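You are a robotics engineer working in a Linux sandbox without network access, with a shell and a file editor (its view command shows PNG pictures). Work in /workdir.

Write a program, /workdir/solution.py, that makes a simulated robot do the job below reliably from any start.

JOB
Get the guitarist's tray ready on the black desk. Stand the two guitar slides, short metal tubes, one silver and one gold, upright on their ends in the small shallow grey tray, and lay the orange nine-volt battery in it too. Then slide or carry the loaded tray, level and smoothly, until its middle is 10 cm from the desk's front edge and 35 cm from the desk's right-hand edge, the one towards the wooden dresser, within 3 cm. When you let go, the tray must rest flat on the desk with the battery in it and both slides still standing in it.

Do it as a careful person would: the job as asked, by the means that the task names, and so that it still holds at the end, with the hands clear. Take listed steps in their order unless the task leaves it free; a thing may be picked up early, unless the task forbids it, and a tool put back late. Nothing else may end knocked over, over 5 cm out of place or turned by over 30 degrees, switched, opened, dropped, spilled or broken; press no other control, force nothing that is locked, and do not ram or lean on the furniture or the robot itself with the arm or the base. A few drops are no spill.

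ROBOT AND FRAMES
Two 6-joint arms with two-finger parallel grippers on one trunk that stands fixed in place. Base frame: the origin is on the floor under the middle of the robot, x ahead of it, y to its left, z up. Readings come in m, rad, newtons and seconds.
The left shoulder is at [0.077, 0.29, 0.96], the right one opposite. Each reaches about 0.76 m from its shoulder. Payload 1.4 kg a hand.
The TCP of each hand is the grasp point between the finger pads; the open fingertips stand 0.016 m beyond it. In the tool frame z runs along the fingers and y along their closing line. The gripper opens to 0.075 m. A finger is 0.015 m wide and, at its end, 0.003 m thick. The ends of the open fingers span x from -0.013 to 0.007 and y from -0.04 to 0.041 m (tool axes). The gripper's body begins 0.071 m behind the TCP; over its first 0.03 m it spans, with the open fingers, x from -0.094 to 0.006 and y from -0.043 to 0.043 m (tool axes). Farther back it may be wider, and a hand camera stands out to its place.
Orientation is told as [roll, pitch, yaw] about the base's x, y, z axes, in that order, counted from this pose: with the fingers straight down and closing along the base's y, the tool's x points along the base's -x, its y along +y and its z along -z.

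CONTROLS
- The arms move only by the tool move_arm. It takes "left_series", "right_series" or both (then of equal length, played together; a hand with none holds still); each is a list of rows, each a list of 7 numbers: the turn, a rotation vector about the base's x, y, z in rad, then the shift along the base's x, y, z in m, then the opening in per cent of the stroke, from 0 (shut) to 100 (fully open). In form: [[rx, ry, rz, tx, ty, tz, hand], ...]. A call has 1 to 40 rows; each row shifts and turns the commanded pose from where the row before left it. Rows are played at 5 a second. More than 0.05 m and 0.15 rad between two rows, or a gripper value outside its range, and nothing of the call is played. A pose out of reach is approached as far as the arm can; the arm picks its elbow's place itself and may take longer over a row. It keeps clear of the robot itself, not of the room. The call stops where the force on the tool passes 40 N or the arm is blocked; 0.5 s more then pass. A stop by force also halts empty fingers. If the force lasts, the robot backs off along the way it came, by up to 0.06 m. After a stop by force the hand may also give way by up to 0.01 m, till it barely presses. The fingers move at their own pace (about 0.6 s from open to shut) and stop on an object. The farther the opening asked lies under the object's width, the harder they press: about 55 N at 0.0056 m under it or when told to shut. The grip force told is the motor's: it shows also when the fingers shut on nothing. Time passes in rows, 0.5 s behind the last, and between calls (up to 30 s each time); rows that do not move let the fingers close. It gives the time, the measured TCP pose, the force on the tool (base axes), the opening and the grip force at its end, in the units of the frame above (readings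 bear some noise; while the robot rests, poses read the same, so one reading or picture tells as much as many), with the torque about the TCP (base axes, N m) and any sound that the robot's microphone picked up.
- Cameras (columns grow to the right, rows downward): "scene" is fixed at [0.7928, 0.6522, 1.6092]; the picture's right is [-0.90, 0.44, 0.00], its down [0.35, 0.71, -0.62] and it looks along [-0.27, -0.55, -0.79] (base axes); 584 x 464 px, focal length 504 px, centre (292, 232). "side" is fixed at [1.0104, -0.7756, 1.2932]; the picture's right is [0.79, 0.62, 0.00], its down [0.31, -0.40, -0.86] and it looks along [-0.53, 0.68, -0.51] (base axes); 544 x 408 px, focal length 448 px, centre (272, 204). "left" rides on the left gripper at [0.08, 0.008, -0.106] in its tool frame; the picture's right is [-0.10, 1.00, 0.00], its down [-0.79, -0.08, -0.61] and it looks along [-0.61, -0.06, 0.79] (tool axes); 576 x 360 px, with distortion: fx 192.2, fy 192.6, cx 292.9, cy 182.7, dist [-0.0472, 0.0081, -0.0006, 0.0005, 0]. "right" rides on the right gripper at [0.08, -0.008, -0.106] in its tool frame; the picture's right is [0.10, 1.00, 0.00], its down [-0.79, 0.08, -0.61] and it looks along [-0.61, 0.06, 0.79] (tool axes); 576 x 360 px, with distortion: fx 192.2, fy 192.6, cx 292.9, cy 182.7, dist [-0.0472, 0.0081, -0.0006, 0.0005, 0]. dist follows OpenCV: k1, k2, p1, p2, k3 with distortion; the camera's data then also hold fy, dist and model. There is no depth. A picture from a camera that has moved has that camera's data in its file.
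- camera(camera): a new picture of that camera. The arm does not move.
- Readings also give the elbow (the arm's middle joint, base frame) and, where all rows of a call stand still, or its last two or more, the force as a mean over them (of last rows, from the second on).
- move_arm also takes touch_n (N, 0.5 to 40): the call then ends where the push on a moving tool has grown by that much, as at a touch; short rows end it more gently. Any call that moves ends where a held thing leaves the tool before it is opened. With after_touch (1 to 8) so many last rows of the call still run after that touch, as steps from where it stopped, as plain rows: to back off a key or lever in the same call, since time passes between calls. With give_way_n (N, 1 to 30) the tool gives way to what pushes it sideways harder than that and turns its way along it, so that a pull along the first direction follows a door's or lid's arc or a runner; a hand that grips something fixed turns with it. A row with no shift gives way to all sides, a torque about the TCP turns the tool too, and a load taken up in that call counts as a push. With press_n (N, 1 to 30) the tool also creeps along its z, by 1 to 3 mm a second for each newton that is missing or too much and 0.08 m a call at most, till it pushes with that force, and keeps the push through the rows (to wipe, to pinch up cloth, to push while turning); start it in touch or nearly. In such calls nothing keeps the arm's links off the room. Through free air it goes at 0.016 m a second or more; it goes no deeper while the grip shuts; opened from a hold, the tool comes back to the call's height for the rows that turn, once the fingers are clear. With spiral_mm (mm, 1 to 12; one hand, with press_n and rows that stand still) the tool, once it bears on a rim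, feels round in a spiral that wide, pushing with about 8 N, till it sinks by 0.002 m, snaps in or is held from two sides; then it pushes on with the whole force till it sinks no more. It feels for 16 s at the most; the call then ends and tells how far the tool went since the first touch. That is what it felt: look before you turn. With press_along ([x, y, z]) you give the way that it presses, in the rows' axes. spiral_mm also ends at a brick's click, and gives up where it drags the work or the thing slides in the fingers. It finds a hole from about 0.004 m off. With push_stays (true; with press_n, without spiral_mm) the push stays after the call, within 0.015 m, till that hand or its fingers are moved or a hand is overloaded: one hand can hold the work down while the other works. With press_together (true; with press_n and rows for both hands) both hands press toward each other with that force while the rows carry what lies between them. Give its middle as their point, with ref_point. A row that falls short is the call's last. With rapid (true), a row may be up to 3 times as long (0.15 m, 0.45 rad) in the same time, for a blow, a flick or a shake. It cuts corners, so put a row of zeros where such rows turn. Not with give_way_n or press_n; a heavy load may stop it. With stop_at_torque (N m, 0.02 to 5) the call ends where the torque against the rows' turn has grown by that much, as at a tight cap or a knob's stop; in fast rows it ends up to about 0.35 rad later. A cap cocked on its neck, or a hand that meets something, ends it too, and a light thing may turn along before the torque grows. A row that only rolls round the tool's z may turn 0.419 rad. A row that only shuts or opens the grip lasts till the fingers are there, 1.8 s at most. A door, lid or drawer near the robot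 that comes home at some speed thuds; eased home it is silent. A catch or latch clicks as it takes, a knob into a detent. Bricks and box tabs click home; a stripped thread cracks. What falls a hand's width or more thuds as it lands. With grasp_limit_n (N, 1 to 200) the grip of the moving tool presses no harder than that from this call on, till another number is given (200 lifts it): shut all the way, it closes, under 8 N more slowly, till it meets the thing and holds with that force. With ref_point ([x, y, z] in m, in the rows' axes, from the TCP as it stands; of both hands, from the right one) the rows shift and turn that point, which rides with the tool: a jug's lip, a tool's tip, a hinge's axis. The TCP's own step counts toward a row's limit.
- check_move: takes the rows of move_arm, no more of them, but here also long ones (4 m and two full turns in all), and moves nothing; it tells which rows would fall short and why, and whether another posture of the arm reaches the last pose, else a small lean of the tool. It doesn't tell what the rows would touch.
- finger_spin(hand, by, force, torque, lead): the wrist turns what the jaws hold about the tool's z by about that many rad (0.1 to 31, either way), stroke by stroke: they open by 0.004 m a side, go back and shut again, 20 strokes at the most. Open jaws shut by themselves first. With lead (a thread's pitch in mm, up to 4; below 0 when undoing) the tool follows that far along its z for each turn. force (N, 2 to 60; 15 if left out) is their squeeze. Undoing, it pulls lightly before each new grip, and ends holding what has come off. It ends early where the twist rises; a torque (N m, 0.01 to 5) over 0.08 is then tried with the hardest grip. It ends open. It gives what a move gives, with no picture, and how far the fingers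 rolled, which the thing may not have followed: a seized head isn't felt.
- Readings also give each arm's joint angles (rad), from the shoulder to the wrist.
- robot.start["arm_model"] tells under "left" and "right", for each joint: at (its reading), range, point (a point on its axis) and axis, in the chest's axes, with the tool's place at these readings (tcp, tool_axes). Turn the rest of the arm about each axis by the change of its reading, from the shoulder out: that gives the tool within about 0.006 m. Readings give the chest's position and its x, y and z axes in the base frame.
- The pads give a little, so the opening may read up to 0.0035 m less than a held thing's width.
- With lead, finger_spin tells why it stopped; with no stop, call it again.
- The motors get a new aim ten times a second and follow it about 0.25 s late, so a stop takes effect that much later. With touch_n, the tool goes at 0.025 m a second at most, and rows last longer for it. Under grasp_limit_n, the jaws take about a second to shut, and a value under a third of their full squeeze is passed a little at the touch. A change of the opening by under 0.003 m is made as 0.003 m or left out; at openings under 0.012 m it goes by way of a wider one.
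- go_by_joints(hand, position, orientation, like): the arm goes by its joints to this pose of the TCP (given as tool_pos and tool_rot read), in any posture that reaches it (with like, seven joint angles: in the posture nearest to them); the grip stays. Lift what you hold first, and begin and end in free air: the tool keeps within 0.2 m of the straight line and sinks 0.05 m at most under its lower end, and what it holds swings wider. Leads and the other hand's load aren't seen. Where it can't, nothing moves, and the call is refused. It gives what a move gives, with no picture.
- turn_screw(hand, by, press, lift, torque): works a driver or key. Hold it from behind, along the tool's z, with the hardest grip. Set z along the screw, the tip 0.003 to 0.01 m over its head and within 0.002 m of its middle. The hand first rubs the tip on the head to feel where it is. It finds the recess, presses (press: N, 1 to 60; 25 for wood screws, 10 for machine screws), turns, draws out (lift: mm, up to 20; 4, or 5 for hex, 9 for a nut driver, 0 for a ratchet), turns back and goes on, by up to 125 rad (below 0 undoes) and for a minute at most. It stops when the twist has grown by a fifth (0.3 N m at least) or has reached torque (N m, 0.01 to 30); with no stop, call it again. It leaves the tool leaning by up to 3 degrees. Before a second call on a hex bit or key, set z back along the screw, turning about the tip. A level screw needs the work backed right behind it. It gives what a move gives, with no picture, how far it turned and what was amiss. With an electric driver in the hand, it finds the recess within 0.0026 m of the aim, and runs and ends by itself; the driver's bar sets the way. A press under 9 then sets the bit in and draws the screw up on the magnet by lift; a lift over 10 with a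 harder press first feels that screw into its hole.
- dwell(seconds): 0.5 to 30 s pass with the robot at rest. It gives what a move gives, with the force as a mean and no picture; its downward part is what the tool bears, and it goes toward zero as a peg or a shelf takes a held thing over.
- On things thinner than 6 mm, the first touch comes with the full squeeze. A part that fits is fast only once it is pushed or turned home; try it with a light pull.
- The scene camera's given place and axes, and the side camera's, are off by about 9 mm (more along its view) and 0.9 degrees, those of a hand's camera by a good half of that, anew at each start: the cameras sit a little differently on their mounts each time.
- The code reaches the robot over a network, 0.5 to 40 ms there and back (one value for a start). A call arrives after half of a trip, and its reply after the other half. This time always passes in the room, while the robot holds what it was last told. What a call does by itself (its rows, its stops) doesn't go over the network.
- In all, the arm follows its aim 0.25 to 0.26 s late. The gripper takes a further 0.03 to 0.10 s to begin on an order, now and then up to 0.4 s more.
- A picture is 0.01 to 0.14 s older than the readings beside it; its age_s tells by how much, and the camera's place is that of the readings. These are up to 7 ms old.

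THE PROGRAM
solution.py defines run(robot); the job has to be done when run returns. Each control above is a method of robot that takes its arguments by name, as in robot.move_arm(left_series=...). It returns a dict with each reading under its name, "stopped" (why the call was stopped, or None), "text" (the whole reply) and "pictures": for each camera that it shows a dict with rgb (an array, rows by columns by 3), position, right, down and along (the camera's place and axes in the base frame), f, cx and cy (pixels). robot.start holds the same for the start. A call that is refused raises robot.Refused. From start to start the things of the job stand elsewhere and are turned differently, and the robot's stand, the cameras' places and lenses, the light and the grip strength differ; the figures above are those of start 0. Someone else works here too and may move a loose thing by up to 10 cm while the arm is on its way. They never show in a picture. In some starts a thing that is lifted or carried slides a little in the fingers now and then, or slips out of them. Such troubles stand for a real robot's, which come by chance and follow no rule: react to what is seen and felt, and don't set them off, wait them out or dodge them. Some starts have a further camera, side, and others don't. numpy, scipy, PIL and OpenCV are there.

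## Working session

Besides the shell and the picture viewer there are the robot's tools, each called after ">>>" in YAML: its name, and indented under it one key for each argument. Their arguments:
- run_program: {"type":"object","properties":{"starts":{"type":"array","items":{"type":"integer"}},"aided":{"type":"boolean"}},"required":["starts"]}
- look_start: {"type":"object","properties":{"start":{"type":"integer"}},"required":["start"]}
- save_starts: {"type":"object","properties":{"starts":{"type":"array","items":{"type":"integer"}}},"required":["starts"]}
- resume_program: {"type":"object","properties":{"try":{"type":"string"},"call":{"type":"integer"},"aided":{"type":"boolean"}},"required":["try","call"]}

Start 0 reads:
clock: 0.0
left_tool_pos: [0.3061, 0.1339, 0.9971]
left_tool_rot: [0.003, -0.004, -0.004]
left_force: [-0.5, -1.1, 0.1]
left_moment: [-0.01, 0.0, -0.03]
left_width: 0.075
left_grip_force: 0.1
left_joint angles: [0.524, 0.239, 0.0, 1.489, 1.414, 1.576, 0.518]
left_elbow: [0.1311, 0.2591, 1.217]
right_tool_pos: [0.298, -0.151, 1.025]
right_tool_rot: [-0.005, -0.002, 0.005]
right_force: [0.2, -0.5, -0.2]
right_moment: [-0.01, -0.01, -0.02]
right_width: 0.075
right_grip_force: 0.1
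right_joint angles: [0.489, 0.195, 0.0, 1.431, 1.515, 1.576, 0.485]
right_elbow: [0.1231, -0.267, 1.219]
chest position: [0.0002, 0.0001, 0.9601]
chest axes: [[1.0, -0.0002, 0.0], [0.0002, 1.0, 0.0], [0.0, 0.0, 1.0]]
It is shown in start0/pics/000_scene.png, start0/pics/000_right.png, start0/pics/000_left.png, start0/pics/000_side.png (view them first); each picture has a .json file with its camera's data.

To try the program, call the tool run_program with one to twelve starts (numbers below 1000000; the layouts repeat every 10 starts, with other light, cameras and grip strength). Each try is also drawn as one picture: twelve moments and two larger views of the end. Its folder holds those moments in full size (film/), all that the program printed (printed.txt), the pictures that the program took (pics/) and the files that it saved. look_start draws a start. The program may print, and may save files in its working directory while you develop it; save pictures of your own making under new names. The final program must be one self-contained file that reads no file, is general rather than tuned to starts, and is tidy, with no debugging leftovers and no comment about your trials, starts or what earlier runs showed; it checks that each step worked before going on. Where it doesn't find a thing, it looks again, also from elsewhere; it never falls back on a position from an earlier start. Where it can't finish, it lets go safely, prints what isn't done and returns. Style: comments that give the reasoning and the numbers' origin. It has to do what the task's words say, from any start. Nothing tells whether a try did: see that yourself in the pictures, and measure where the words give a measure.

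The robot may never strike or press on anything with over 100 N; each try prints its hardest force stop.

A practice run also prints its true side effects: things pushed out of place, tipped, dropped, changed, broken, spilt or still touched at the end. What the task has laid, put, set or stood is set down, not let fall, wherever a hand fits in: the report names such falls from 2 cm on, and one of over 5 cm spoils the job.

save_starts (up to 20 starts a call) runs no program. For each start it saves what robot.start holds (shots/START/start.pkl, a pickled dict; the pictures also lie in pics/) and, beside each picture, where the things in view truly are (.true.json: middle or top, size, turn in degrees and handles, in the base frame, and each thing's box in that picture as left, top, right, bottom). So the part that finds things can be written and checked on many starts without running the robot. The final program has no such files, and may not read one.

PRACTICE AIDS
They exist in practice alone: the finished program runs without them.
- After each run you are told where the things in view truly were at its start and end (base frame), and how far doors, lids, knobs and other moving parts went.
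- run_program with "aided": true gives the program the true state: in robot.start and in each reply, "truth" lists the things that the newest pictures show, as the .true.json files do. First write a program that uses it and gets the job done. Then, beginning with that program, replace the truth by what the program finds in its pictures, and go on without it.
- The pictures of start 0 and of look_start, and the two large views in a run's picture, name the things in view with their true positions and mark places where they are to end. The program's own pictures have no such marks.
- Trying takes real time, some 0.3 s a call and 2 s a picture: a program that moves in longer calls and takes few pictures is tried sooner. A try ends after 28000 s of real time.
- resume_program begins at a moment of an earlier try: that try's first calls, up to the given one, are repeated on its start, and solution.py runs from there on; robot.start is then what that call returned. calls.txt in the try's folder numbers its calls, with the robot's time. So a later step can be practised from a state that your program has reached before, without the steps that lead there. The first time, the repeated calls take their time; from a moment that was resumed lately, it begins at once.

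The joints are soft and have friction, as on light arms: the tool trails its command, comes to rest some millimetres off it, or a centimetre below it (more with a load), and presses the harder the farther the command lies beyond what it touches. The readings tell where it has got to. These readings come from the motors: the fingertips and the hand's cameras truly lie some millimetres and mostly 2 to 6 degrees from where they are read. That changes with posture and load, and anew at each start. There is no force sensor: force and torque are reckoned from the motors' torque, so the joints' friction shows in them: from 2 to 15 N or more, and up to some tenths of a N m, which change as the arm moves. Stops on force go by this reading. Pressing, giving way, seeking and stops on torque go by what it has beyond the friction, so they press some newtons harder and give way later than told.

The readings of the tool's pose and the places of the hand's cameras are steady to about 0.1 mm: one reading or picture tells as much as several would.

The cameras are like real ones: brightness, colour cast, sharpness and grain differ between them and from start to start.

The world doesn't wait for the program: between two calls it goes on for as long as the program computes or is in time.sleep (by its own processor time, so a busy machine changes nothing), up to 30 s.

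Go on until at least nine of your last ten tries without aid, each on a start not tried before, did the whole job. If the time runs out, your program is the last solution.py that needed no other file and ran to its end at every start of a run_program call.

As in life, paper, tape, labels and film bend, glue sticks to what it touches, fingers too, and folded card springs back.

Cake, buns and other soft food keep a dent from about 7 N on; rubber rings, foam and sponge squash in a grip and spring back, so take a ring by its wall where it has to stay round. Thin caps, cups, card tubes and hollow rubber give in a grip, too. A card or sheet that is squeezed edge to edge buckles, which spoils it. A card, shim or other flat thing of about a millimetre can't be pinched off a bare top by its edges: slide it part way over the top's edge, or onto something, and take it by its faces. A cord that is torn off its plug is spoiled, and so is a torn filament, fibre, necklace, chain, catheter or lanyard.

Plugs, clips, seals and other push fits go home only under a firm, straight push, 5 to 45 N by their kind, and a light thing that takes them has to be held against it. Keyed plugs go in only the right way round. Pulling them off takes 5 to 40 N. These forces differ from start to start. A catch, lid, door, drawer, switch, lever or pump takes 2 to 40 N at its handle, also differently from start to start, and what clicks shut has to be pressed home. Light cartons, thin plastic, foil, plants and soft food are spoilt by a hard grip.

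```bash
cd /workdir; ls -laR . | head -50; cat start0/pics/*.json; nproc; free -g; python3 -c "import cv2, scipy, numpy, sys; print(cv2.__version__, scipy.__version__, numpy.__version__, sys.version)"
```

```text
.:
total 16
drwxr-xr-x  4 agent agent 4096 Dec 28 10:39 .
drwxr-xr-x 22 root  root  4096 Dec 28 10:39 ..
drwxr-xr-x  2 agent agent 4096 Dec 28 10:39 pics
drwxr-xr-x  3 agent agent 4096 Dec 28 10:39 start0

./pics:
total 8
drwxr-xr-x 2 agent agent 4096 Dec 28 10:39 .
drwxr-xr-x 4 agent agent 4096 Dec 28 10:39 ..

./start0:
total 12
drwxr-xr-x 3 agent agent 4096 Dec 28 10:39 .
drwxr-xr-x 4 agent agent 4096 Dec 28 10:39 ..
drwxr-xr-x 2 agent agent 4096 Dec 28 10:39 pics

./start0/pics:
total 1440
drwxr-xr-x 2 agent agent   4096 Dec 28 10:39 .
drwxr-xr-x 3 agent agent   4096 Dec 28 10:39 ..
-rw-r--r-- 1 agent agent    276 Jan  1  1970 000_left.json
-rw-r--r-- 1 agent agent 307131 Jan  1  1970 000_left.png
-rw-r--r-- 1 agent agent    276 Jan  1  1970 000_right.json
-rw-r--r-- 1 agent agent 318103 Jan  1  1970 000_right.png
-rw-r--r-- 1 agent agent    198 Jan  1  1970 000_scene.json
-rw-r--r-- 1 agent agent 439814 Jan  1  1970 000_scene.png
-rw-r--r-- 1 agent agent    198 Jan  1  1970 000_side.json
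-rw-r--r-- 1 agent agent 377950 Jan  1  1970 000_side.png
{"position": [0.2266, 0.141, 1.1039], "right": [0.1017, 0.9948, 0.005], "down": [0.7839, -0.0832, 0.6152], "along": [0.6125, -0.0586, -0.7883], "f": 192.2, "cx": 292.9, "cy": 182.7, "fy": 192.6, "dist": [-0.0472, 0.0081, -0.0006, 0.0005, 0], "model": "radial", "age_s": 0.047}{"position": [0.2173, -0.1587, 1.1314], "right": [-0.1018, 0.9948, -0.0053], "down": [0.785, 0.0836, 0.6137], "along": [0.611, 0.0583, -0.7895], "f": 192.2, "cx": 292.9, "cy": 182.7, "fy": 192.6, "dist": [-0.0472, 0.0081, -0.0006, 0.0005, 0], "model": "radial", "age_s": 0.03}{"position": [0.7928, 0.6522, 1.6092], "right": [-0.8982, 0.4397, 0.0], "down": [0.3457, 0.7062, -0.6178], "along": [-0.2716, -0.5549, -0.7863], "f": 503.9, "cx": 292.0, "cy": 232.0, "age_s": 0.095}{"position": [1.0104, -0.7756, 1.2932], "right": [0.7881, 0.6155, 0.0], "down": [0.3134, -0.4014, -0.8606], "along": [-0.5297, 0.6783, -0.5092], "f": 447.8, "cx": 272.0, "cy": 204.0, "age_s": 0.098}2
               total        used        free      shared  buff/cache   available
Mem:               3           0           3           0           0           3
Swap:              0           0           0
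4.12.0 1.16.1 2.3.5 3.13.15 (main, Aug  5 2026, 12:25:43) [GCC 15.3.0]
```

View /workdir/start0/pics/000_scene.png

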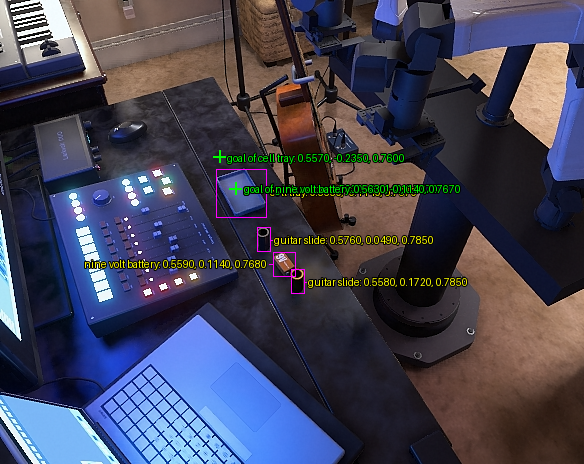

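View /workdir/start0/pics/000_right.png

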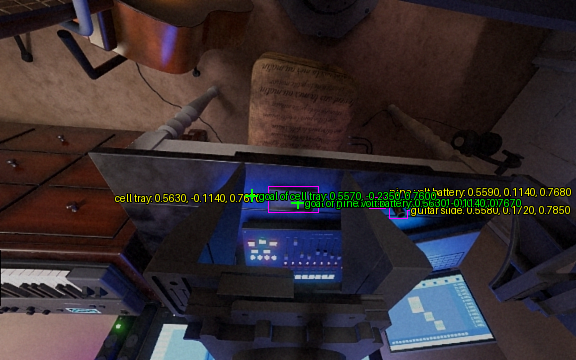

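View /workdir/start0/pics/000_left.png

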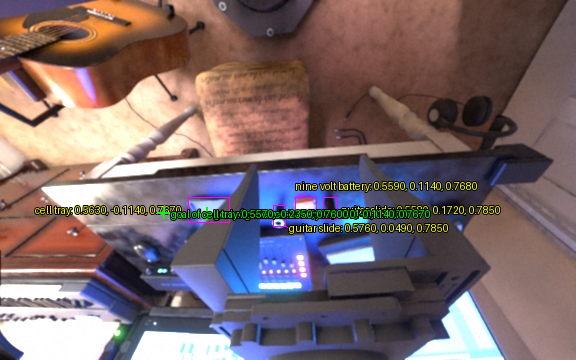

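View /workdir/start0/pics/000_side.png

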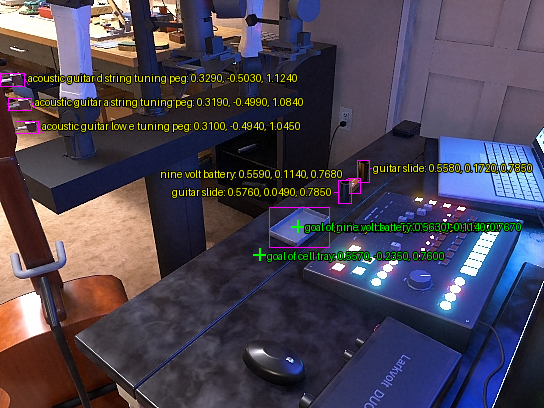

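>>> save_starts:
  starts: [0,1,2,3,4,5,6,7,8,9,10,11,12,13,14,15,16,17,18,19]

```text
shots/0: start.pkl, pics/000_scene.true.json, pics/000_right.true.json, pics/000_left.true.json, pics/000_side.true.json
shots/1: start.pkl, pics/000_scene.true.json, pics/000_right.true.json, pics/000_left.true.json, pics/000_side.true.json
shots/2: start.pkl, pics/000_scene.true.json, pics/000_right.true.json, pics/000_left.true.json, pics/000_side.true.json
shots/3: start.pkl, pics/000_scene.true.json, pics/000_right.true.json, pics/000_left.true.json, pics/000_side.true.json
shots/4: start.pkl, pics/000_scene.true.json, pics/000_right.true.json, pics/000_left.true.json, pics/000_side.true.json
shots/5: start.pkl, pics/000_scene.true.json, pics/000_right.true.json, pics/000_left.true.json, pics/000_side.true.json
shots/6: start.pkl, pics/000_scene.true.json, pics/000_right.true.json, pics/000_left.true.json, pics/000_side.true.json
shots/7: start.pkl, pics/000_scene.true.json, pics/000_right.true.json, pics/000_left.true.json, pics/000_side.true.json
shots/8: start.pkl, pics/000_scene.true.json, pics/000_right.true.json, pics/000_left.true.json, pics/000_side.true.json
shots/9: start.pkl, pics/000_scene.true.json, pics/000_right.true.json, pics/000_left.true.json, pics/000_side.true.json
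shots/10: start.pkl, pics/000_scene.true.json, pics/000_right.true.json, pics/000_left.true.json, pics/000_side.true.json
shots/11: start.pkl, pics/000_scene.true.json, pics/000_right.true.json, pics/000_left.true.json, pics/000_side.true.json
shots/12: start.pkl, pics/000_scene.true.json, pics/000_right.true.json, pics/000_left.true.json, pics/000_side.true.json
shots/13: start.pkl, pics/000_scene.true.json, pics/000_right.true.json, pics/000_left.true.json, pics/000_side.true.json
shots/14: start.pkl, pics/000_scene.true.json, pics/000_right.true.json, pics/000_left.true.json, pics/000_side.true.json
shots/15: start.pkl, pics/000_scene.true.json, pics/000_right.true.json, pics/000_left.true.json, pics/000_side.true.json
shots/16: start.pkl, pics/000_scene.true.json, pics/000_right.true.json, pics/000_left.true.json, pics/000_side.true.json
shots/17: start.pkl, pics/000_scene.true.json, pics/000_right.true.json, pics/000_left.true.json, pics/000_side.true.json
shots/18: start.pkl, pics/000_scene.true.json, pics/000_right.true.json, pics/000_left.true.json, pics/000_side.true.json
shots/19: start.pkl, pics/000_scene.true.json, pics/000_right.true.json, pics/000_left.true.json, pics/000_side.true.json
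```

```bash
cd /workdir; ls shots/0 shots/0/pics; cat shots/0/pics/000_scene.true.json; echo; python3 -c "
import pickle
s=pickle.load(open('shots/0/start.pkl','rb'))
for k,v in s.items():
    if k=='pictures':
        for c,p in v.items(): print(c,{a:(b if a!='rgb' else b.shape) for a,b in p.items()})
    else: print(k,repr(v))
"
```

```text
shots/0:
pics
start.pkl

shots/0/pics:
000_left.json
000_left.png
000_left.true.json
000_right.json
000_right.png
000_right.true.json
000_scene.json
000_scene.png
000_scene.true.json
000_side.json
000_side.png
000_side.true.json
{"time_s": 0.0, "things": [{"name": "guitar slide", "centre": [0.576, 0.049, 0.785], "size": [0.025, 0.025, 0.05], "yaw": -177.0, "tilt": 0, "foot_top_z": [0.76, 0.81], "box": [257, 227, 270, 251]}, {"name": "cell tray", "centre": [0.563, -0.114, 0.767], "size": [0.125, 0.075, 0.014], "yaw": -90.0, "tilt": 0, "foot_top_z": [0.76, 0.774], "box": [216, 169, 266, 217]}, {"name": "guitar slide", "centre": [0.558, 0.172, 0.785], "size": [0.025, 0.025, 0.05], "yaw": -59.0, "tilt": 0, "foot_top_z": [0.76, 0.81], "box": [291, 269, 304, 293]}, {"name": "nine volt battery", "centre": [0.559, 0.114, 0.768], "size": [0.048, 0.026, 0.017], "yaw": 97.0, "tilt": 0, "foot_top_z": [0.76, 0.777], "box": [273, 252, 295, 276]}, {"name": "desk top", "top": [0.545, -0.015, 0.76], "size": [1.04, 0.14], "yaw": -90.0}, {"name": "acoustic guitar low e tuning peg", "centre": [0.31, -0.494, 1.045], "handles": [[0.31, -0.494, 1.045]], "moves": "turns", "axis": [0.39, 0.92, 0.01], "pivot": [0.302, -0.512, 1.045], "now": 0.0, "shut_open": [-720.0, 720.0]}, {"name": "acoustic guitar a string tuning peg", "centre": [0.319, -0.499, 1.084], "handles": [[0.32, -0.498, 1.084]], "moves": "turns", "axis": [0.39, 0.92, 0.01], "pivot": [0.312, -0.517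, 1.084], "now": 0.0, "shut_open": [-720.0, 720.0]}, {"name": "acoustic guitar d string tuning peg", "centre": [0.329, -0.503, 1.124], "handles": [[0.329, -0.502, 1.124]], "moves": "turns", "axis": [0.39, 0.92, 0.01], "pivot": [0.321, -0.521, 1.124], "now": 0.0, "shut_open": [-720.0, 720.0]}]}
stopped None
text 'clock: 0.0\nleft_tool_pos: [0.3061, 0.1339, 0.9971]\nleft_tool_rot: [0.003, -0.004, -0.004]\nleft_force: [-0.5, -1.1, 0.1]\nleft_moment: [-0.01, 0.0, -0.03]\nleft_width: 0.075\nleft_grip_force: 0.1\nleft_joint angles: [0.524, 0.239, 0.0, 1.489, 1.414, 1.576, 0.518]\nleft_elbow: [0.1311, 0.2591, 1.217]\nright_tool_pos: [0.298, -0.151, 1.025]\nright_tool_rot: [-0.005, -0.002, 0.005]\nright_force: [0.2, -0.5, -0.2]\nright_moment: [-0.01, -0.01, -0.02]\nright_width: 0.075\nright_grip_force: 0.1\nright_joint angles: [0.489, 0.195, 0.0, 1.431, 1.515, 1.576, 0.485]\nright_elbow: [0.1231, -0.267, 1.219]\nchest position: [0.0002, 0.0001, 0.9601]\nchest axes: [[1.0, -0.0002, 0.0], [0.0002, 1.0, 0.0], [0.0, 0.0, 1.0]]'
clock 0.0
left_tool_pos [0.3061, 0.1339, 0.9971]
left_tool_rot [0.003, -0.004, -0.004]
left_force [-0.5, -1.1, 0.1]
left_moment [-0.01, 0.0, -0.03]
left_width 0.075
left_grip_force 0.1
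left_joint angles [0.524, 0.239, 0.0, 1.489, 1.414, 1.576, 0.518]
left_elbow [0.1311, 0.2591, 1.217]
right_tool_pos [0.298, -0.151, 1.025]
right_tool_rot [-0.005, -0.002, 0.005]
right_force [0.2, -0.5, -0.2]
right_moment [-0.01, -0.01, -0.02]
right_width 0.075
right_grip_force 0.1
right_joint angles [0.489, 0.195, 0.0, 1.431, 1.515, 1.576, 0.485]
right_elbow [0.1231, -0.267, 1.219]
chest position [0.0002, 0.0001, 0.9601]
chest axes [[1.0, -0.0002, 0.0], [0.0002, 1.0, 0.0], [0.0, 0.0, 1.0]]
scene {'position': array([0.7928, 0.6522, 1.6092]), 'right': array([-0.8982,  0.4397,  0.    ]), 'down': array([ 0.3457,  0.7062, -0.6178]), 'along': array([-0.2716, -0.5549, -0.7863]), 'f': 503.9, 'cx': 292.0, 'cy': 232.0, 'age_s': 0.095, 'rgb': (464, 584, 3)}
right {'position': array([ 0.2173, -0.1587,  1.1314]), 'right': array([-0.1018,  0.9948, -0.0053]), 'down': array([0.785 , 0.0836, 0.6137]), 'along': array([ 0.611 ,  0.0583, -0.7895]), 'f': 192.2, 'cx': 292.9, 'cy': 182.7, 'fy': 192.6, 'dist': array([-0.0472,  0.0081, -0.0006,  0.0005,  0.    ]), 'model': 'radial', 'age_s': 0.03, 'rgb': (360, 576, 3)}
left {'position': array([0.2266, 0.141 , 1.1039]), 'right': array([0.1017, 0.9948, 0.005 ]), 'down': array([ 0.7839, -0.0832,  0.6152]), 'along': array([ 0.6125, -0.0586, -0.7883]), 'f': 192.2, 'cx': 292.9, 'cy': 182.7, 'fy': 192.6, 'dist': array([-0.0472,  0.0081, -0.0006,  0.0005,  0.    ]), 'model': 'radial', 'age_s': 0.047, 'rgb': (360, 576, 3)}
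side {'position': array([ 1.0104, -0.7756,  1.2932]), 'right': array([0.7881, 0.6155, 0.    ]), 'down': array([ 0.3134, -0.4014, -0.8606]), 'along': array([-0.5297,  0.6783, -0.5092]), 'f': 447.8, 'cx': 272.0, 'cy': 204.0, 'age_s': 0.098, 'rgb': (408, 544, 3)}
arm_model {'left': {'at': [0.5229, 0.23876, 0.0, 1.48824, 1.41337, 1.57603, 0.51906], 'range': [[-2.58309, 3.01942], [-1.53589, 2.05949], [0.0, 0.0], [0.03491, 3.05433], [-1.53589, 1.53589], [0.03491, 3.10669], [-2.05949, 2.05949]], 'point': [[0.06, 0.3, -0.0409], [0.0773, 0.29, 0.0], [0.0773, 0.29, 0.0], [0.1314, 0.2588, 0.2565], [0.3492, 0.1333, 0.2777], [0.3835, 0.1136, 0.2037], [0.3494, 0.1334, 0.1684]], 'axis': [[0.0, 0.0, -1.0], [0.4993, 0.8664, 0.0], [0.0, 0.0, 0.0], [0.4993, 0.8664, 0.0], [0.4993, 0.8664, 0.0], [0.8664, -0.4993, 0.0013], [-0.0037, -0.0039, 1.0]], 'slides': [False, False, False, False, False, False, False], 'tcp': [0.3059, 0.1341, 0.0372], 'tool_axes': [[-1.0, 0.0039, -0.0037], [0.0038, 1.0, 0.004], [0.0037, 0.0039, -1.0]]}, 'right': {'at': [0.48939, 0.19495, 0.0, 1.43169, 1.51564, 1.57673, 0.4845], 'range': [[-2.58309, 3.01942], [-1.53589, 2.05949], [0.0, 0.0], [0.03491, 3.05433], [-1.53589, 1.53589], [0.03491, 3.10669], [-2.05949, 2.05949]], 'point': [[0.06, -0.3, -0.0409], [0.0776, -0.2906, 0.0], [0.0776, -0.2906, 0.0], [0.1228, -0.2665, 0.259], [0.3416, -0.15, 0.3052], [0.3764, -0.1314, 0.2312], [0.3417, -0.1502, 0.1959]], 'axis': [[0.0, 0.0, 1.0], [-0.4701, 0.8826, 0.0], [0.0, 0.0, 0.0], [-0.4701, 0.8826, 0.0], [-0.4701, 0.8826, 0.0], [-0.8826, -0.4701, 0.0007], [0.0021, -0.0055, -1.0]], 'slides': [False, False, False, False, False, False, False], 'tcp': [0.2979, -0.1511, 0.0649], 'tool_axes': [[-1.0, -0.0049, -0.0021], [-0.0049, 1.0, -0.0055], [0.0021, -0.0055, -1.0]]}}
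```

```bash
cd /workdir; python3 -c "
import pickle,json,glob
import numpy as np
for i in range(20):
    s=pickle.load(open(f'shots/{i}/start.pkl','rb'))
    th={}
    things=[]
    for c in ['scene','side','left','right']:
        try: t=json.load(open(f'shots/{i}/pics/000_{c}.true.json'))
        except: continue
        for x in t['things']:
            key=(x['name'],tuple(x.get('centre',x.get('top'))))
            if key not in th: th[key]=x
    print('---',i,list(s['pictures']), s['left_tool_pos'], s['right_tool_pos'], s['chest position'])
    for c in ['scene','side']:
        if c in s['pictures']:
            p=s['pictures'][c]; print('   ',c,p['position'],p['along'],p['f'],p['rgb'].shape)
    for k,x in sorted(th.items()):
        if 'peg' in k[0]: continue
        print('   ',k,x.get('size'),x.get('yaw'),x.get('tilt'))
"
```

```text
--- 0 ['scene', 'right', 'left', 'side'] [0.3061, 0.1339, 0.9971] [0.298, -0.151, 1.025] [0.0002, 0.0001, 0.9601]
    scene [0.7928 0.6522 1.6092] [-0.2716 -0.5549 -0.7863] 503.9 (464, 584, 3)
    side [ 1.0104 -0.7756  1.2932] [-0.5297  0.6783 -0.5092] 447.8 (408, 544, 3)
    ('cell tray', (0.563, -0.114, 0.767)) [0.125, 0.075, 0.014] -90.0 0
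    ('desk top', (0.545, -0.015, 0.76)) [1.04, 0.14] -90.0 None
    ('guitar slide', (0.558, 0.172, 0.785)) [0.025, 0.025, 0.05] -59.0 0
    ('guitar slide', (0.576, 0.049, 0.785)) [0.025, 0.025, 0.05] -177.0 0
    ('nine volt battery', (0.559, 0.114, 0.768)) [0.048, 0.026, 0.017] 97.0 0
--- 1 ['scene', 'right', 'left', 'side'] [0.312, 0.1225, 0.9667] [0.2576, -0.086, 0.9921] [0.0, -0.0001, 0.9599]
    scene [ 1.0073 -0.4554  1.6425] [-0.5298  0.3273 -0.7825] 531.3 (464, 584, 3)
    side [ 0.8468 -0.9219  1.2302] [-0.4359  0.7776 -0.4531] 444.1 (408, 544, 3)
    ('cell tray', (0.518, -0.138, 0.767)) [0.125, 0.075, 0.014] -90.0 0
    ('click fader', (0.655, -0.141, 0.802)) None None None
    ('desk pull-out board', (0.64, -0.05, 0.717)) None None None
    ('desk top', (0.495, -0.065, 0.76)) [1.04, 0.14] -90.0 None
    ('fader controller loop button', (0.719, 0.038, 0.805)) None None None
    ('fader controller new button', (0.69, 0.037, 0.802)) None None None
    ('guitar slide', (0.503, 0.128, 0.785)) [0.025, 0.025, 0.05] -109.0 0
    ('guitar slide', (0.507, 0.071, 0.785)) [0.025, 0.025, 0.05] 50.0 0
    ('nine volt battery', (0.5, 0.299, 0.768)) [0.048, 0.026, 0.017] -145.0 0
--- 2 ['scene', 'right', 'left', 'side'] [0.3029, 0.1374, 0.9667] [0.3021, -0.139, 0.9661] [-0.0001, 0.0001, 0.96]
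    scene [0.7789 0.6195 1.5705] [-0.3646 -0.5515 -0.7503] 540.9 (464, 584, 3)
    side [0.0987 0.8831 1.1241] [ 0.3437 -0.8862 -0.3106] 542.3 (408, 544, 3)
    ('bass fader', (0.698, -0.066, 0.807)) None None None
    ('cell tray', (0.513, -0.18, 0.767)) [0.125, 0.075, 0.014] -90.0 0
    ('click fader', (0.655, -0.141, 0.802)) None None None
    ('desk pull-out board', (0.64, -0.05, 0.717)) None None None
    ('desk top', (0.495, -0.065, 0.76)) [1.04, 0.14] -90.0 None
    ('echo fader', (0.714, -0.114, 0.808)) None None None
    ('fader controller new button', (0.69, 0.037, 0.802)) None None None
    ('fader controller play button', (0.661, -0.239, 0.798)) None None None
    ('fader controller record button', (0.672, -0.271, 0.799)) None None None
    ('fader controller rewind button', (0.668, -0.206, 0.799)) None None None
    ('fader controller stop button', (0.707, -0.225, 0.803)) None None None
    ('guitar slide', (0.498, 0.122, 0.785)) [0.025, 0.025, 0.05] 100.0 0
    ('guitar slide', (0.507, 0.05, 0.785)) [0.025, 0.025, 0.05] 29.0 0
    ('keys fader', (0.702, -0.041, 0.807)) None None None
    ('nine volt battery', (0.473, 0.306, 0.768)) [0.048, 0.026, 0.017] 99.0 0
--- 3 ['scene', 'right', 'left', 'side'] [0.2826, 0.1771, 1.0033] [0.2628, -0.0707, 1.0189] [0.0001, 0.0001, 0.9601]
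    scene [ 0.8495 -0.4435  1.7541] [-0.3114  0.3152 -0.8965] 498.8 (464, 584, 3)
    side [ 0.9555 -0.8184  1.2714] [-0.4972  0.7152 -0.4912] 438.3 (408, 544, 3)
    ('cell tray', (0.555, -0.005, 0.767)) [0.125, 0.075, 0.014] -90.0 0
    ('desk top', (0.545, -0.015, 0.76)) [1.04, 0.14] -90.0 None
    ('guitar slide', (0.555, 0.094, 0.785)) [0.025, 0.025, 0.05] -159.0 0
    ('guitar slide', (0.56, 0.214, 0.785)) [0.025, 0.025, 0.05] -104.0 0
    ('nine volt battery', (0.541, 0.277, 0.768)) [0.048, 0.026, 0.017] -146.0 0
--- 4 ['scene', 'right', 'left', 'side'] [0.2986, 0.1478, 0.9668] [0.2652, -0.0666, 0.9667] [-0.0001, -0.0001, 0.9599]
    scene [ 0.963  -0.4979  1.6187] [-0.4849  0.3948 -0.7804] 503.3 (464, 584, 3)
    side [0.163  0.9462 1.1276] [ 0.2667 -0.9079 -0.3234] 524.5 (408, 544, 3)
    ('cell tray', (0.508, -0.004, 0.767)) [0.125, 0.075, 0.014] -90.0 0
    ('click fader', (0.655, -0.091, 0.802)) None None None
    ('desk pull-out board', (0.64, 0.0, 0.717)) None None None
    ('desk top', (0.495, -0.015, 0.76)) [1.04, 0.14] -90.0 None
    ('fader controller new button', (0.69, 0.087, 0.802)) None None None
    ('fader controller play button', (0.661, -0.189, 0.798)) None None None
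    ('fader controller rewind button', (0.668, -0.156, 0.799)) None None None
    ('guitar slide', (0.503, 0.16, 0.785)) [0.025, 0.025, 0.05] -131.0 0
    ('guitar slide', (0.505, 0.093, 0.785)) [0.025, 0.025, 0.05] -93.0 0
    ('nine volt battery', (0.487, 0.214, 0.768)) [0.048, 0.026, 0.017] -6.0 0
--- 5 ['scene', 'right', 'left', 'side'] [0.3218, 0.0892, 0.9673] [0.3014, -0.1377, 0.9671] [-0.0001, 0.0, 0.96]
    scene [ 0.664  -0.8755  2.0281] [-0.1748  0.476  -0.8619] 547.5 (464, 584, 3)
    side [ 0.1927 -1.0727  1.1665] [ 0.3163  0.8851 -0.3414] 536.4 (408, 544, 3)
    ('bass fader', (0.698, -0.116, 0.807)) None None None
    ('cell tray', (0.495, -0.135, 0.767)) [0.125, 0.075, 0.014] -90.0 0
    ('click fader', (0.655, -0.191, 0.802)) None None None
    ('desk pull-out board', (0.64, -0.1, 0.717)) None None None
    ('desk top', (0.495, -0.115, 0.76)) [1.04, 0.14] -90.0 None
    ('echo fader', (0.714, -0.164, 0.808)) None None None
    ('fader controller loop button', (0.719, -0.012, 0.805)) None None None
    ('fader controller new button', (0.69, -0.013, 0.802)) None None None
    ('fader controller play button', (0.661, -0.289, 0.798)) None None None
    ('fader controller rewind button', (0.668, -0.256, 0.799)) None None None
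    ('guitar slide', (0.511, -0.009, 0.785)) [0.025, 0.025, 0.05] 51.0 0
    ('guitar slide', (0.512, 0.099, 0.785)) [0.025, 0.025, 0.05] 37.0 0
    ('keys fader', (0.702, -0.091, 0.807)) None None None
    ('nine volt battery', (0.501, 0.213, 0.768)) [0.048, 0.026, 0.017] -19.0 0
    ('vocal fader', (0.72, -0.041, 0.809)) None None None
--- 6 ['scene', 'right', 'left', 'side'] [0.3059, 0.1353, 0.9664] [0.3144, -0.1086, 0.9663] [0.0001, -0.0002, 0.9598]
    scene [0.4851 0.7233 1.623 ] [-0.1226 -0.5867 -0.8004] 462.9 (464, 584, 3)
    side [0.8397 0.8672 1.1376] [-0.4547 -0.8282 -0.3275] 543.3 (408, 544, 3)
    ('bass fader', (0.698, -0.016, 0.807)) None None None
    ('cell tray', (0.511, -0.131, 0.767)) [0.125, 0.075, 0.014] -90.0 0
    ('click fader', (0.655, -0.091, 0.802)) None None None
    ('desk pull-out board', (0.64, 0.0, 0.717)) None None None
    ('desk top', (0.495, -0.015, 0.76)) [1.04, 0.14] -90.0 None
    ('echo fader', (0.714, -0.064, 0.808)) None None None
    ('fader controller marker button', (0.708, -0.212, 0.803)) None None None
    ('fader controller new button', (0.69, 0.087, 0.802)) None None None
    ('fader controller play button', (0.661, -0.189, 0.798)) None None None
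    ('fader controller record button', (0.672, -0.221, 0.799)) None None None
    ('fader controller rewind button', (0.668, -0.156, 0.799)) None None None
    ('fader controller stop button', (0.707, -0.175, 0.803)) None None None
    ('guitar slide', (0.506, 0.157, 0.785)) [0.025, 0.025, 0.05] 15.0 0
    ('guitar slide', (0.521, 0.082, 0.785)) [0.025, 0.025, 0.05] -55.0 0
    ('keys fader', (0.702, 0.009, 0.807)) None None None
    ('nine volt battery', (0.443, 0.262, 0.768)) [0.048, 0.026, 0.017] -54.0 0
--- 7 ['scene', 'right', 'left', 'side'] [0.3168, 0.0951, 0.9662] [0.3488, -0.1824, 0.9668] [-0.0, 0.0, 0.96]
    scene [ 0.8468 -0.4559  1.7454] [-0.3601  0.3198 -0.8764] 473.3 (464, 584, 3)
    side [ 0.72   -0.9717  1.24  ] [-0.3405  0.8138 -0.471 ] 434.2 (408, 544, 3)
    ('bass fader', (0.698, -0.066, 0.807)) None None None
    ('cell tray', (0.5, -0.184, 0.767)) [0.125, 0.075, 0.014] -90.0 0
    ('click fader', (0.655, -0.141, 0.802)) None None None
    ('desk top', (0.495, -0.065, 0.76)) [1.04, 0.14] -90.0 None
    ('echo fader', (0.714, -0.114, 0.808)) None None None
    ('fader controller marker button', (0.708, -0.262, 0.803)) None None None
    ('fader controller play button', (0.661, -0.239, 0.798)) None None None
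    ('fader controller record button', (0.672, -0.271, 0.799)) None None None
    ('fader controller rewind button', (0.668, -0.206, 0.799)) None None None
    ('fader controller stop button', (0.707, -0.225, 0.803)) None None None
    ('guitar slide', (0.495, 0.075, 0.785)) [0.025, 0.025, 0.05] -71.0 0
    ('guitar slide', (0.502, -0.003, 0.785)) [0.025, 0.025, 0.05] 123.0 0
    ('nine volt battery', (0.436, 0.31, 0.768)) [0.048, 0.026, 0.017] 112.0 0
--- 8 ['scene', 'right', 'left', 'side'] [0.3214, 0.0954, 0.967] [0.294, -0.1575, 1.0131] [0.0001, 0.0001, 0.96]
    scene [ 0.9158 -0.6981  1.5689] [-0.4514  0.4979 -0.7405] 440.7 (464, 584, 3)
    side [ 0.3765 -1.4344  1.2869] [ 0.0451  0.9392 -0.3405] 560.5 (408, 544, 3)
    ('cell tray', (0.525, -0.183, 0.767)) [0.125, 0.075, 0.014] -90.0 0
    ('click fader', (0.655, -0.191, 0.802)) None None None
    ('desk top', (0.495, -0.115, 0.76)) [1.04, 0.14] -90.0 None
    ('fader controller loop button', (0.719, -0.012, 0.805)) None None None
    ('fader controller new button', (0.69, -0.013, 0.802)) None None None
    ('fader controller play button', (0.661, -0.289, 0.798)) None None None
    ('fader controller rewind button', (0.668, -0.256, 0.799)) None None None
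    ('guitar slide', (0.508, 0.09, 0.785)) [0.025, 0.025, 0.05] 30.0 0
    ('guitar slide', (0.514, -0.003, 0.785)) [0.025, 0.025, 0.05] 102.0 0
    ('nine volt battery', (0.444, 0.239, 0.768)) [0.048, 0.026, 0.017] -24.0 0
--- 9 ['scene', 'right', 'left', 'side'] [0.3439, 0.1927, 0.9662] [0.3123, -0.1196, 0.9672] [-0.0001, -0.0, 0.96]
    scene [ 0.8703 -0.5053  1.6782] [-0.3923  0.3986 -0.829 ] 458.6 (464, 584, 3)
    side [0.5047 0.9636 1.1646] [-0.1547 -0.9121 -0.3797] 492.6 (408, 544, 3)
    ('cell tray', (0.516, -0.131, 0.767)) [0.125, 0.075, 0.014] -90.0 0
    ('click fader', (0.655, -0.091, 0.802)) None None None
    ('desk top', (0.495, -0.015, 0.76)) [1.04, 0.14] -90.0 None
    ('fader controller loop button', (0.719, 0.088, 0.805)) None None None
    ('fader controller new button', (0.69, 0.087, 0.802)) None None None
    ('fader controller play button', (0.661, -0.189, 0.798)) None None None
    ('fader controller record button', (0.672, -0.221, 0.799)) None None None
    ('fader controller rewind button', (0.668, -0.156, 0.799)) None None None
    ('fader controller stop button', (0.707, -0.175, 0.803)) None None None
    ('guitar slide', (0.5, 0.053, 0.785)) [0.025, 0.025, 0.05] 64.0 0
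    ('guitar slide', (0.505, 0.144, 0.785)) [0.025, 0.025, 0.05] 75.0 0
    ('nine volt battery', (0.47, 0.252, 0.768)) [0.048, 0.026, 0.017] 49.0 0
    ('vocal fader', (0.72, 0.059, 0.809)) None None None
--- 10 ['scene', 'right', 'left', 'side'] [0.2965, 0.151, 1.0104] [0.3018, -0.1385, 0.9664] [-0.0001, 0.0, 0.9601]
    scene [ 0.4509 -0.6912  1.6811] [ 0.0101  0.5451 -0.8383] 435.8 (464, 584, 3)
    side [0.4645 0.9249 1.2981] [ 0.0543 -0.8487 -0.5262] 449.1 (408, 544, 3)
    ('cell tray', (0.563, -0.114, 0.767)) [0.125, 0.075, 0.014] -90.0 0
    ('click fader', (0.705, -0.091, 0.802)) None None None
    ('desk top', (0.545, -0.015, 0.76)) [1.04, 0.14] -90.0 None
    ('fader controller play button', (0.711, -0.189, 0.798)) None None None
    ('guitar slide', (0.558, 0.172, 0.785)) [0.025, 0.025, 0.05] -59.0 0
    ('guitar slide', (0.576, 0.049, 0.785)) [0.025, 0.025, 0.05] -177.0 0
    ('nine volt battery', (0.559, 0.114, 0.768)) [0.048, 0.026, 0.017] 97.0 0
--- 11 ['scene', 'right', 'left', 'side'] [0.2572, 0.466, 1.0051] [0.2544, -0.0955, 1.0149] [0.0001, 0.0001, 0.96]
    scene [ 0.1147 -0.9377  1.931 ] [ 0.2426  0.5909 -0.7694] 624.1 (464, 584, 3)
    side [0.7656 0.7876 1.3413] [-0.3755 -0.7453 -0.551 ] 486.3 (408, 544, 3)
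    ('cell tray', (0.518, -0.138, 0.767)) [0.125, 0.075, 0.014] -90.0 0
    ('desk top', (0.495, -0.065, 0.76)) [1.04, 0.14] -90.0 None
    ('guitar slide', (0.503, 0.128, 0.785)) [0.025, 0.025, 0.05] -109.0 0
    ('guitar slide', (0.507, 0.071, 0.785)) [0.025, 0.025, 0.05] 50.0 0
    ('nine volt battery', (0.5, 0.299, 0.768)) [0.048, 0.026, 0.017] -145.0 0
--- 12 ['scene', 'right', 'left', 'side'] [0.3122, 0.1155, 0.9669] [0.2507, -0.11, 1.023] [-0.0001, 0.0001, 0.9599]
    scene [0.8981 0.4925 1.6097] [-0.4621 -0.4673 -0.7538] 568.8 (464, 584, 3)
    side [ 0.2221 -0.9998  1.2792] [ 0.2565  0.8497 -0.4607] 482.3 (408, 544, 3)
    ('cell tray', (0.513, -0.18, 0.767)) [0.125, 0.075, 0.014] -90.0 0
    ('desk pull-out board', (0.64, -0.05, 0.717)) None None None
    ('desk top', (0.495, -0.065, 0.76)) [1.04, 0.14] -90.0 None
    ('fader controller loop button', (0.719, 0.038, 0.805)) None None None
    ('fader controller new button', (0.69, 0.037, 0.802)) None None None
    ('guitar slide', (0.498, 0.122, 0.785)) [0.025, 0.025, 0.05] 100.0 0
    ('guitar slide', (0.507, 0.05, 0.785)) [0.025, 0.025, 0.05] 29.0 0
    ('keys fader', (0.702, -0.041, 0.807)) None None None
    ('nine volt battery', (0.473, 0.306, 0.768)) [0.048, 0.026, 0.017] 99.0 0
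    ('vocal fader', (0.72, 0.009, 0.809)) None None None
--- 13 ['scene', 'right', 'left', 'side'] [0.2867, 0.1745, 1.0282] [0.2683, -0.0538, 0.967] [0.0001, -0.0, 0.9601]
    scene [0.4644 0.7053 1.6429] [-0.0377 -0.5773 -0.8157] 450.6 (464, 584, 3)
    side [-0.0333  0.8617  1.0973] [ 0.5515 -0.7945 -0.2544] 560.5 (408, 544, 3)
    ('cell tray', (0.555, -0.005, 0.767)) [0.125, 0.075, 0.014] -90.0 0
    ('desk top', (0.545, -0.015, 0.76)) [1.04, 0.14] -90.0 None
    ('guitar slide', (0.555, 0.094, 0.785)) [0.025, 0.025, 0.05] -159.0 0
    ('guitar slide', (0.56, 0.214, 0.785)) [0.025, 0.025, 0.05] -104.0 0
    ('nine volt battery', (0.541, 0.277, 0.768)) [0.048, 0.026, 0.017] -146.0 0
--- 14 ['scene', 'right', 'left', 'side'] [0.3007, 0.1432, 0.967] [0.3156, -0.1101, 0.9672] [-0.0001, 0.0001, 0.9601]
    scene [ 0.9393 -0.5902  2.0408] [-0.3351  0.3576 -0.8717] 637.4 (464, 584, 3)
    side [0.2411 0.9629 1.1244] [ 0.1606 -0.9314 -0.3267] 512.9 (408, 544, 3)
    ('bass fader', (0.698, -0.016, 0.807)) None None None
    ('cell tray', (0.508, -0.004, 0.767)) [0.125, 0.075, 0.014] -90.0 0
    ('click fader', (0.655, -0.091, 0.802)) None None None
    ('desk pull-out board', (0.64, 0.0, 0.717)) None None None
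    ('desk top', (0.495, -0.015, 0.76)) [1.04, 0.14] -90.0 None
    ('fader controller new button', (0.69, 0.087, 0.802)) None None None
    ('fader controller play button', (0.661, -0.189, 0.798)) None None None
    ('fader controller record button', (0.672, -0.221, 0.799)) None None None
    ('fader controller rewind button', (0.668, -0.156, 0.799)) None None None
    ('fader controller stop button', (0.707, -0.175, 0.803)) None None None
    ('guitar slide', (0.503, 0.16, 0.785)) [0.025, 0.025, 0.05] -131.0 0
    ('guitar slide', (0.505, 0.093, 0.785)) [0.025, 0.025, 0.05] -93.0 0
    ('nine volt battery', (0.487, 0.214, 0.768)) [0.048, 0.026, 0.017] -6.0 0
--- 15 ['scene', 'right', 'left', 'side'] [0.3161, 0.1027, 0.9672] [0.3076, -0.1224, 0.9666] [0.0001, -0.0, 0.9601]
    scene [ 0.2794 -0.9936  1.4114] [ 0.1897  0.7821 -0.5936] 486.4 (464, 584, 3)
    side [0.7957 0.7831 1.1723] [-0.4197 -0.8277 -0.3724] 531.5 (408, 544, 3)
    ('bass fader', (0.698, -0.116, 0.807)) None None None
    ('cell tray', (0.495, -0.135, 0.767)) [0.125, 0.075, 0.014] -90.0 0
    ('click fader', (0.655, -0.191, 0.802)) None None None
    ('desk pull-out board', (0.64, -0.1, 0.717)) None None None
    ('desk top', (0.495, -0.115, 0.76)) [1.04, 0.14] -90.0 None
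    ('drums fader', (0.723, -0.139, 0.809)) None None None
    ('echo fader', (0.714, -0.164, 0.808)) None None None
    ('fader controller new button', (0.69, -0.013, 0.802)) None None None
    ('fader controller play button', (0.661, -0.289, 0.798)) None None None
    ('fader controller rewind button', (0.668, -0.256, 0.799)) None None None
    ('guitar fader', (0.716, -0.066, 0.809)) None None None
    ('guitar slide', (0.511, -0.009, 0.785)) [0.025, 0.025, 0.05] 51.0 0
    ('guitar slide', (0.512, 0.099, 0.785)) [0.025, 0.025, 0.05] 37.0 0
    ('keys fader', (0.702, -0.091, 0.807)) None None None
    ('nine volt battery', (0.501, 0.213, 0.768)) [0.048, 0.026, 0.017] -19.0 0
    ('vocal fader', (0.72, -0.041, 0.809)) None None None
--- 16 ['scene', 'right', 'left', 'side'] [0.2919, 0.1601, 1.0141] [0.3117, -0.119, 0.9667] [-0.0002, 0.0, 0.9601]
    scene [ 0.9218 -0.6792  1.478 ] [-0.4705  0.5607 -0.6813] 471.2 (464, 584, 3)
    side [-0.0062  0.8955  1.1666] [ 0.4523 -0.8235 -0.3423] 560.5 (408, 544, 3)
    ('bass fader', (0.698, -0.016, 0.807)) None None None
    ('cell tray', (0.511, -0.131, 0.767)) [0.125, 0.075, 0.014] -90.0 0
    ('click fader', (0.655, -0.091, 0.802)) None None None
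    ('desk pull-out board', (0.64, 0.0, 0.717)) None None None
    ('desk top', (0.495, -0.015, 0.76)) [1.04, 0.14] -90.0 None
    ('echo fader', (0.714, -0.064, 0.808)) None None None
    ('fader controller play button', (0.661, -0.189, 0.798)) None None None
    ('fader controller record button', (0.672, -0.221, 0.799)) None None None
    ('fader controller rewind button', (0.668, -0.156, 0.799)) None None None
    ('fader controller stop button', (0.707, -0.175, 0.803)) None None None
    ('guitar slide', (0.506, 0.157, 0.785)) [0.025, 0.025, 0.05] 15.0 0
    ('guitar slide', (0.521, 0.082, 0.785)) [0.025, 0.025, 0.05] -55.0 0
    ('nine volt battery', (0.443, 0.262, 0.768)) [0.048, 0.026, 0.017] -54.0 0
--- 17 ['scene', 'right', 'left', 'side'] [0.3145, 0.1025, 0.9672] [0.3117, -0.1152, 1.0001] [-0.0, 0.0001, 0.9599]
    scene [0.8346 0.5199 1.6273] [-0.4125 -0.4621 -0.7851] 571.7 (464, 584, 3)
    side [ 0.9444 -0.8473  1.2484] [-0.5249  0.7091 -0.4707] 453.2 (408, 544, 3)
    ('bass fader', (0.698, -0.066, 0.807)) None None None
    ('cell tray', (0.5, -0.184, 0.767)) [0.125, 0.075, 0.014] -90.0 0
    ('click fader', (0.655, -0.141, 0.802)) None None None
    ('desk pull-out board', (0.64, -0.05, 0.717)) None None None
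    ('desk top', (0.495, -0.065, 0.76)) [1.04, 0.14] -90.0 None
    ('fader controller loop button', (0.719, 0.038, 0.805)) None None None
    ('fader controller new button', (0.69, 0.037, 0.802)) None None None
    ('fader controller play button', (0.661, -0.239, 0.798)) None None None
    ('fader controller record button', (0.672, -0.271, 0.799)) None None None
    ('fader controller rewind button', (0.668, -0.206, 0.799)) None None None
    ('guitar slide', (0.495, 0.075, 0.785)) [0.025, 0.025, 0.05] -71.0 0
    ('guitar slide', (0.502, -0.003, 0.785)) [0.025, 0.025, 0.05] 123.0 0
    ('keys fader', (0.702, -0.041, 0.807)) None None None
    ('nine volt battery', (0.436, 0.31, 0.768)) [0.048, 0.026, 0.017] 112.0 0
--- 18 ['scene', 'right', 'left', 'side'] [0.3152, 0.115, 0.9671] [0.2975, -0.1512, 0.9662] [-0.0, -0.0, 0.96]
    scene [ 0.8755 -0.7242  1.5772] [-0.4106  0.5085 -0.7568] 444.4 (464, 584, 3)
    side [0.7762 0.7663 1.2458] [-0.4263 -0.7798 -0.4585] 518.9 (408, 544, 3)
    ('bass fader', (0.698, -0.116, 0.807)) None None None
    ('cell tray', (0.525, -0.183, 0.767)) [0.125, 0.075, 0.014] -90.0 0
    ('click fader', (0.655, -0.191, 0.802)) None None None
    ('desk pull-out board', (0.64, -0.1, 0.717)) None None None
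    ('desk top', (0.495, -0.115, 0.76)) [1.04, 0.14] -90.0 None
    ('echo fader', (0.714, -0.164, 0.808)) None None None
    ('fader controller new button', (0.69, -0.013, 0.802)) None None None
    ('fader controller play button', (0.661, -0.289, 0.798)) None None None
    ('fader controller record button', (0.672, -0.321, 0.799)) None None None
    ('fader controller rewind button', (0.668, -0.256, 0.799)) None None None
    ('guitar slide', (0.508, 0.09, 0.785)) [0.025, 0.025, 0.05] 30.0 0
    ('guitar slide', (0.514, -0.003, 0.785)) [0.025, 0.025, 0.05] 102.0 0
    ('keys fader', (0.702, -0.091, 0.807)) None None None
    ('nine volt battery', (0.444, 0.239, 0.768)) [0.048, 0.026, 0.017] -24.0 0
--- 19 ['scene', 'right', 'left', 'side'] [0.308, 0.1262, 0.9967] [0.3217, -0.0911, 0.9674] [0.0, -0.0002, 0.96]
    scene [1.0187 0.4842 1.5514] [-0.5604 -0.4292 -0.7083] 554.1 (464, 584, 3)
    side [ 0.5045 -1.0024  1.1243] [-0.1096  0.9353 -0.3364] 486.7 (408, 544, 3)
    ('bass fader', (0.698, -0.016, 0.807)) None None None
    ('cell tray', (0.516, -0.131, 0.767)) [0.125, 0.075, 0.014] -90.0 0
    ('click fader', (0.655, -0.091, 0.802)) None None None
    ('desk pull-out board', (0.64, 0.0, 0.717)) None None None
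    ('desk top', (0.495, -0.015, 0.76)) [1.04, 0.14] -90.0 None
    ('echo fader', (0.714, -0.064, 0.808)) None None None
    ('fader controller play button', (0.661, -0.189, 0.798)) None None None
    ('fader controller record button', (0.672, -0.221, 0.799)) None None None
    ('fader controller rewind button', (0.668, -0.156, 0.799)) None None None
    ('fader controller stop button', (0.707, -0.175, 0.803)) None None None
    ('guitar slide', (0.5, 0.053, 0.785)) [0.025, 0.025, 0.05] 64.0 0
    ('guitar slide', (0.505, 0.144, 0.785)) [0.025, 0.025, 0.05] 75.0 0
    ('keys fader', (0.702, 0.009, 0.807)) None None None
    ('nine volt battery', (0.47, 0.252, 0.768)) [0.048, 0.026, 0.017] 49.0 0
```

```bash
cd /workdir; mkdir -p tmp; cat > mont.py <<'E'
import sys,cv2,numpy as np
def mont(ims,cols,out,scale=1):
    ims=[cv2.resize(i,None,fx=scale,fy=scale,interpolation=cv2.INTER_CUBIC if scale>1 else cv2.INTER_AREA) if scale!=1 else i for i in ims]
    h=max(i.shape[0] for i in ims);w=max(i.shape[1] for i in ims)
    rows=(len(ims)+cols-1)//cols
    M=np.zeros((rows*h,cols*w,3),np.uint8)
    for k,i in enumerate(ims):
        M[(k//cols)*h:(k//cols)*h+i.shape[0],(k%cols)*w:(k%cols)*w+i.shape[1]]=i
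    cv2.imwrite(out,M)
if __name__=='__main__':
    out,cols,scale=sys.argv[1],int(sys.argv[2]),float(sys.argv[3])
    mont([cv2.imread(f) for f in sys.argv[4:]],cols,out,scale)
E
python3 mont.py tmp/a.png 3 1 shots/{0,1,2,3,4,5,6,7,8}/pics/000_scene.png
python3 mont.py tmp/b.png 3 1 shots/{9,10,11,12,13,14,15,16,17}/pics/000_scene.png
python3 mont.py tmp/c.png 3 1 shots/{0,1,2,3,4,5,6,7,8}/pics/000_side.png
```

```text
(no output)
```

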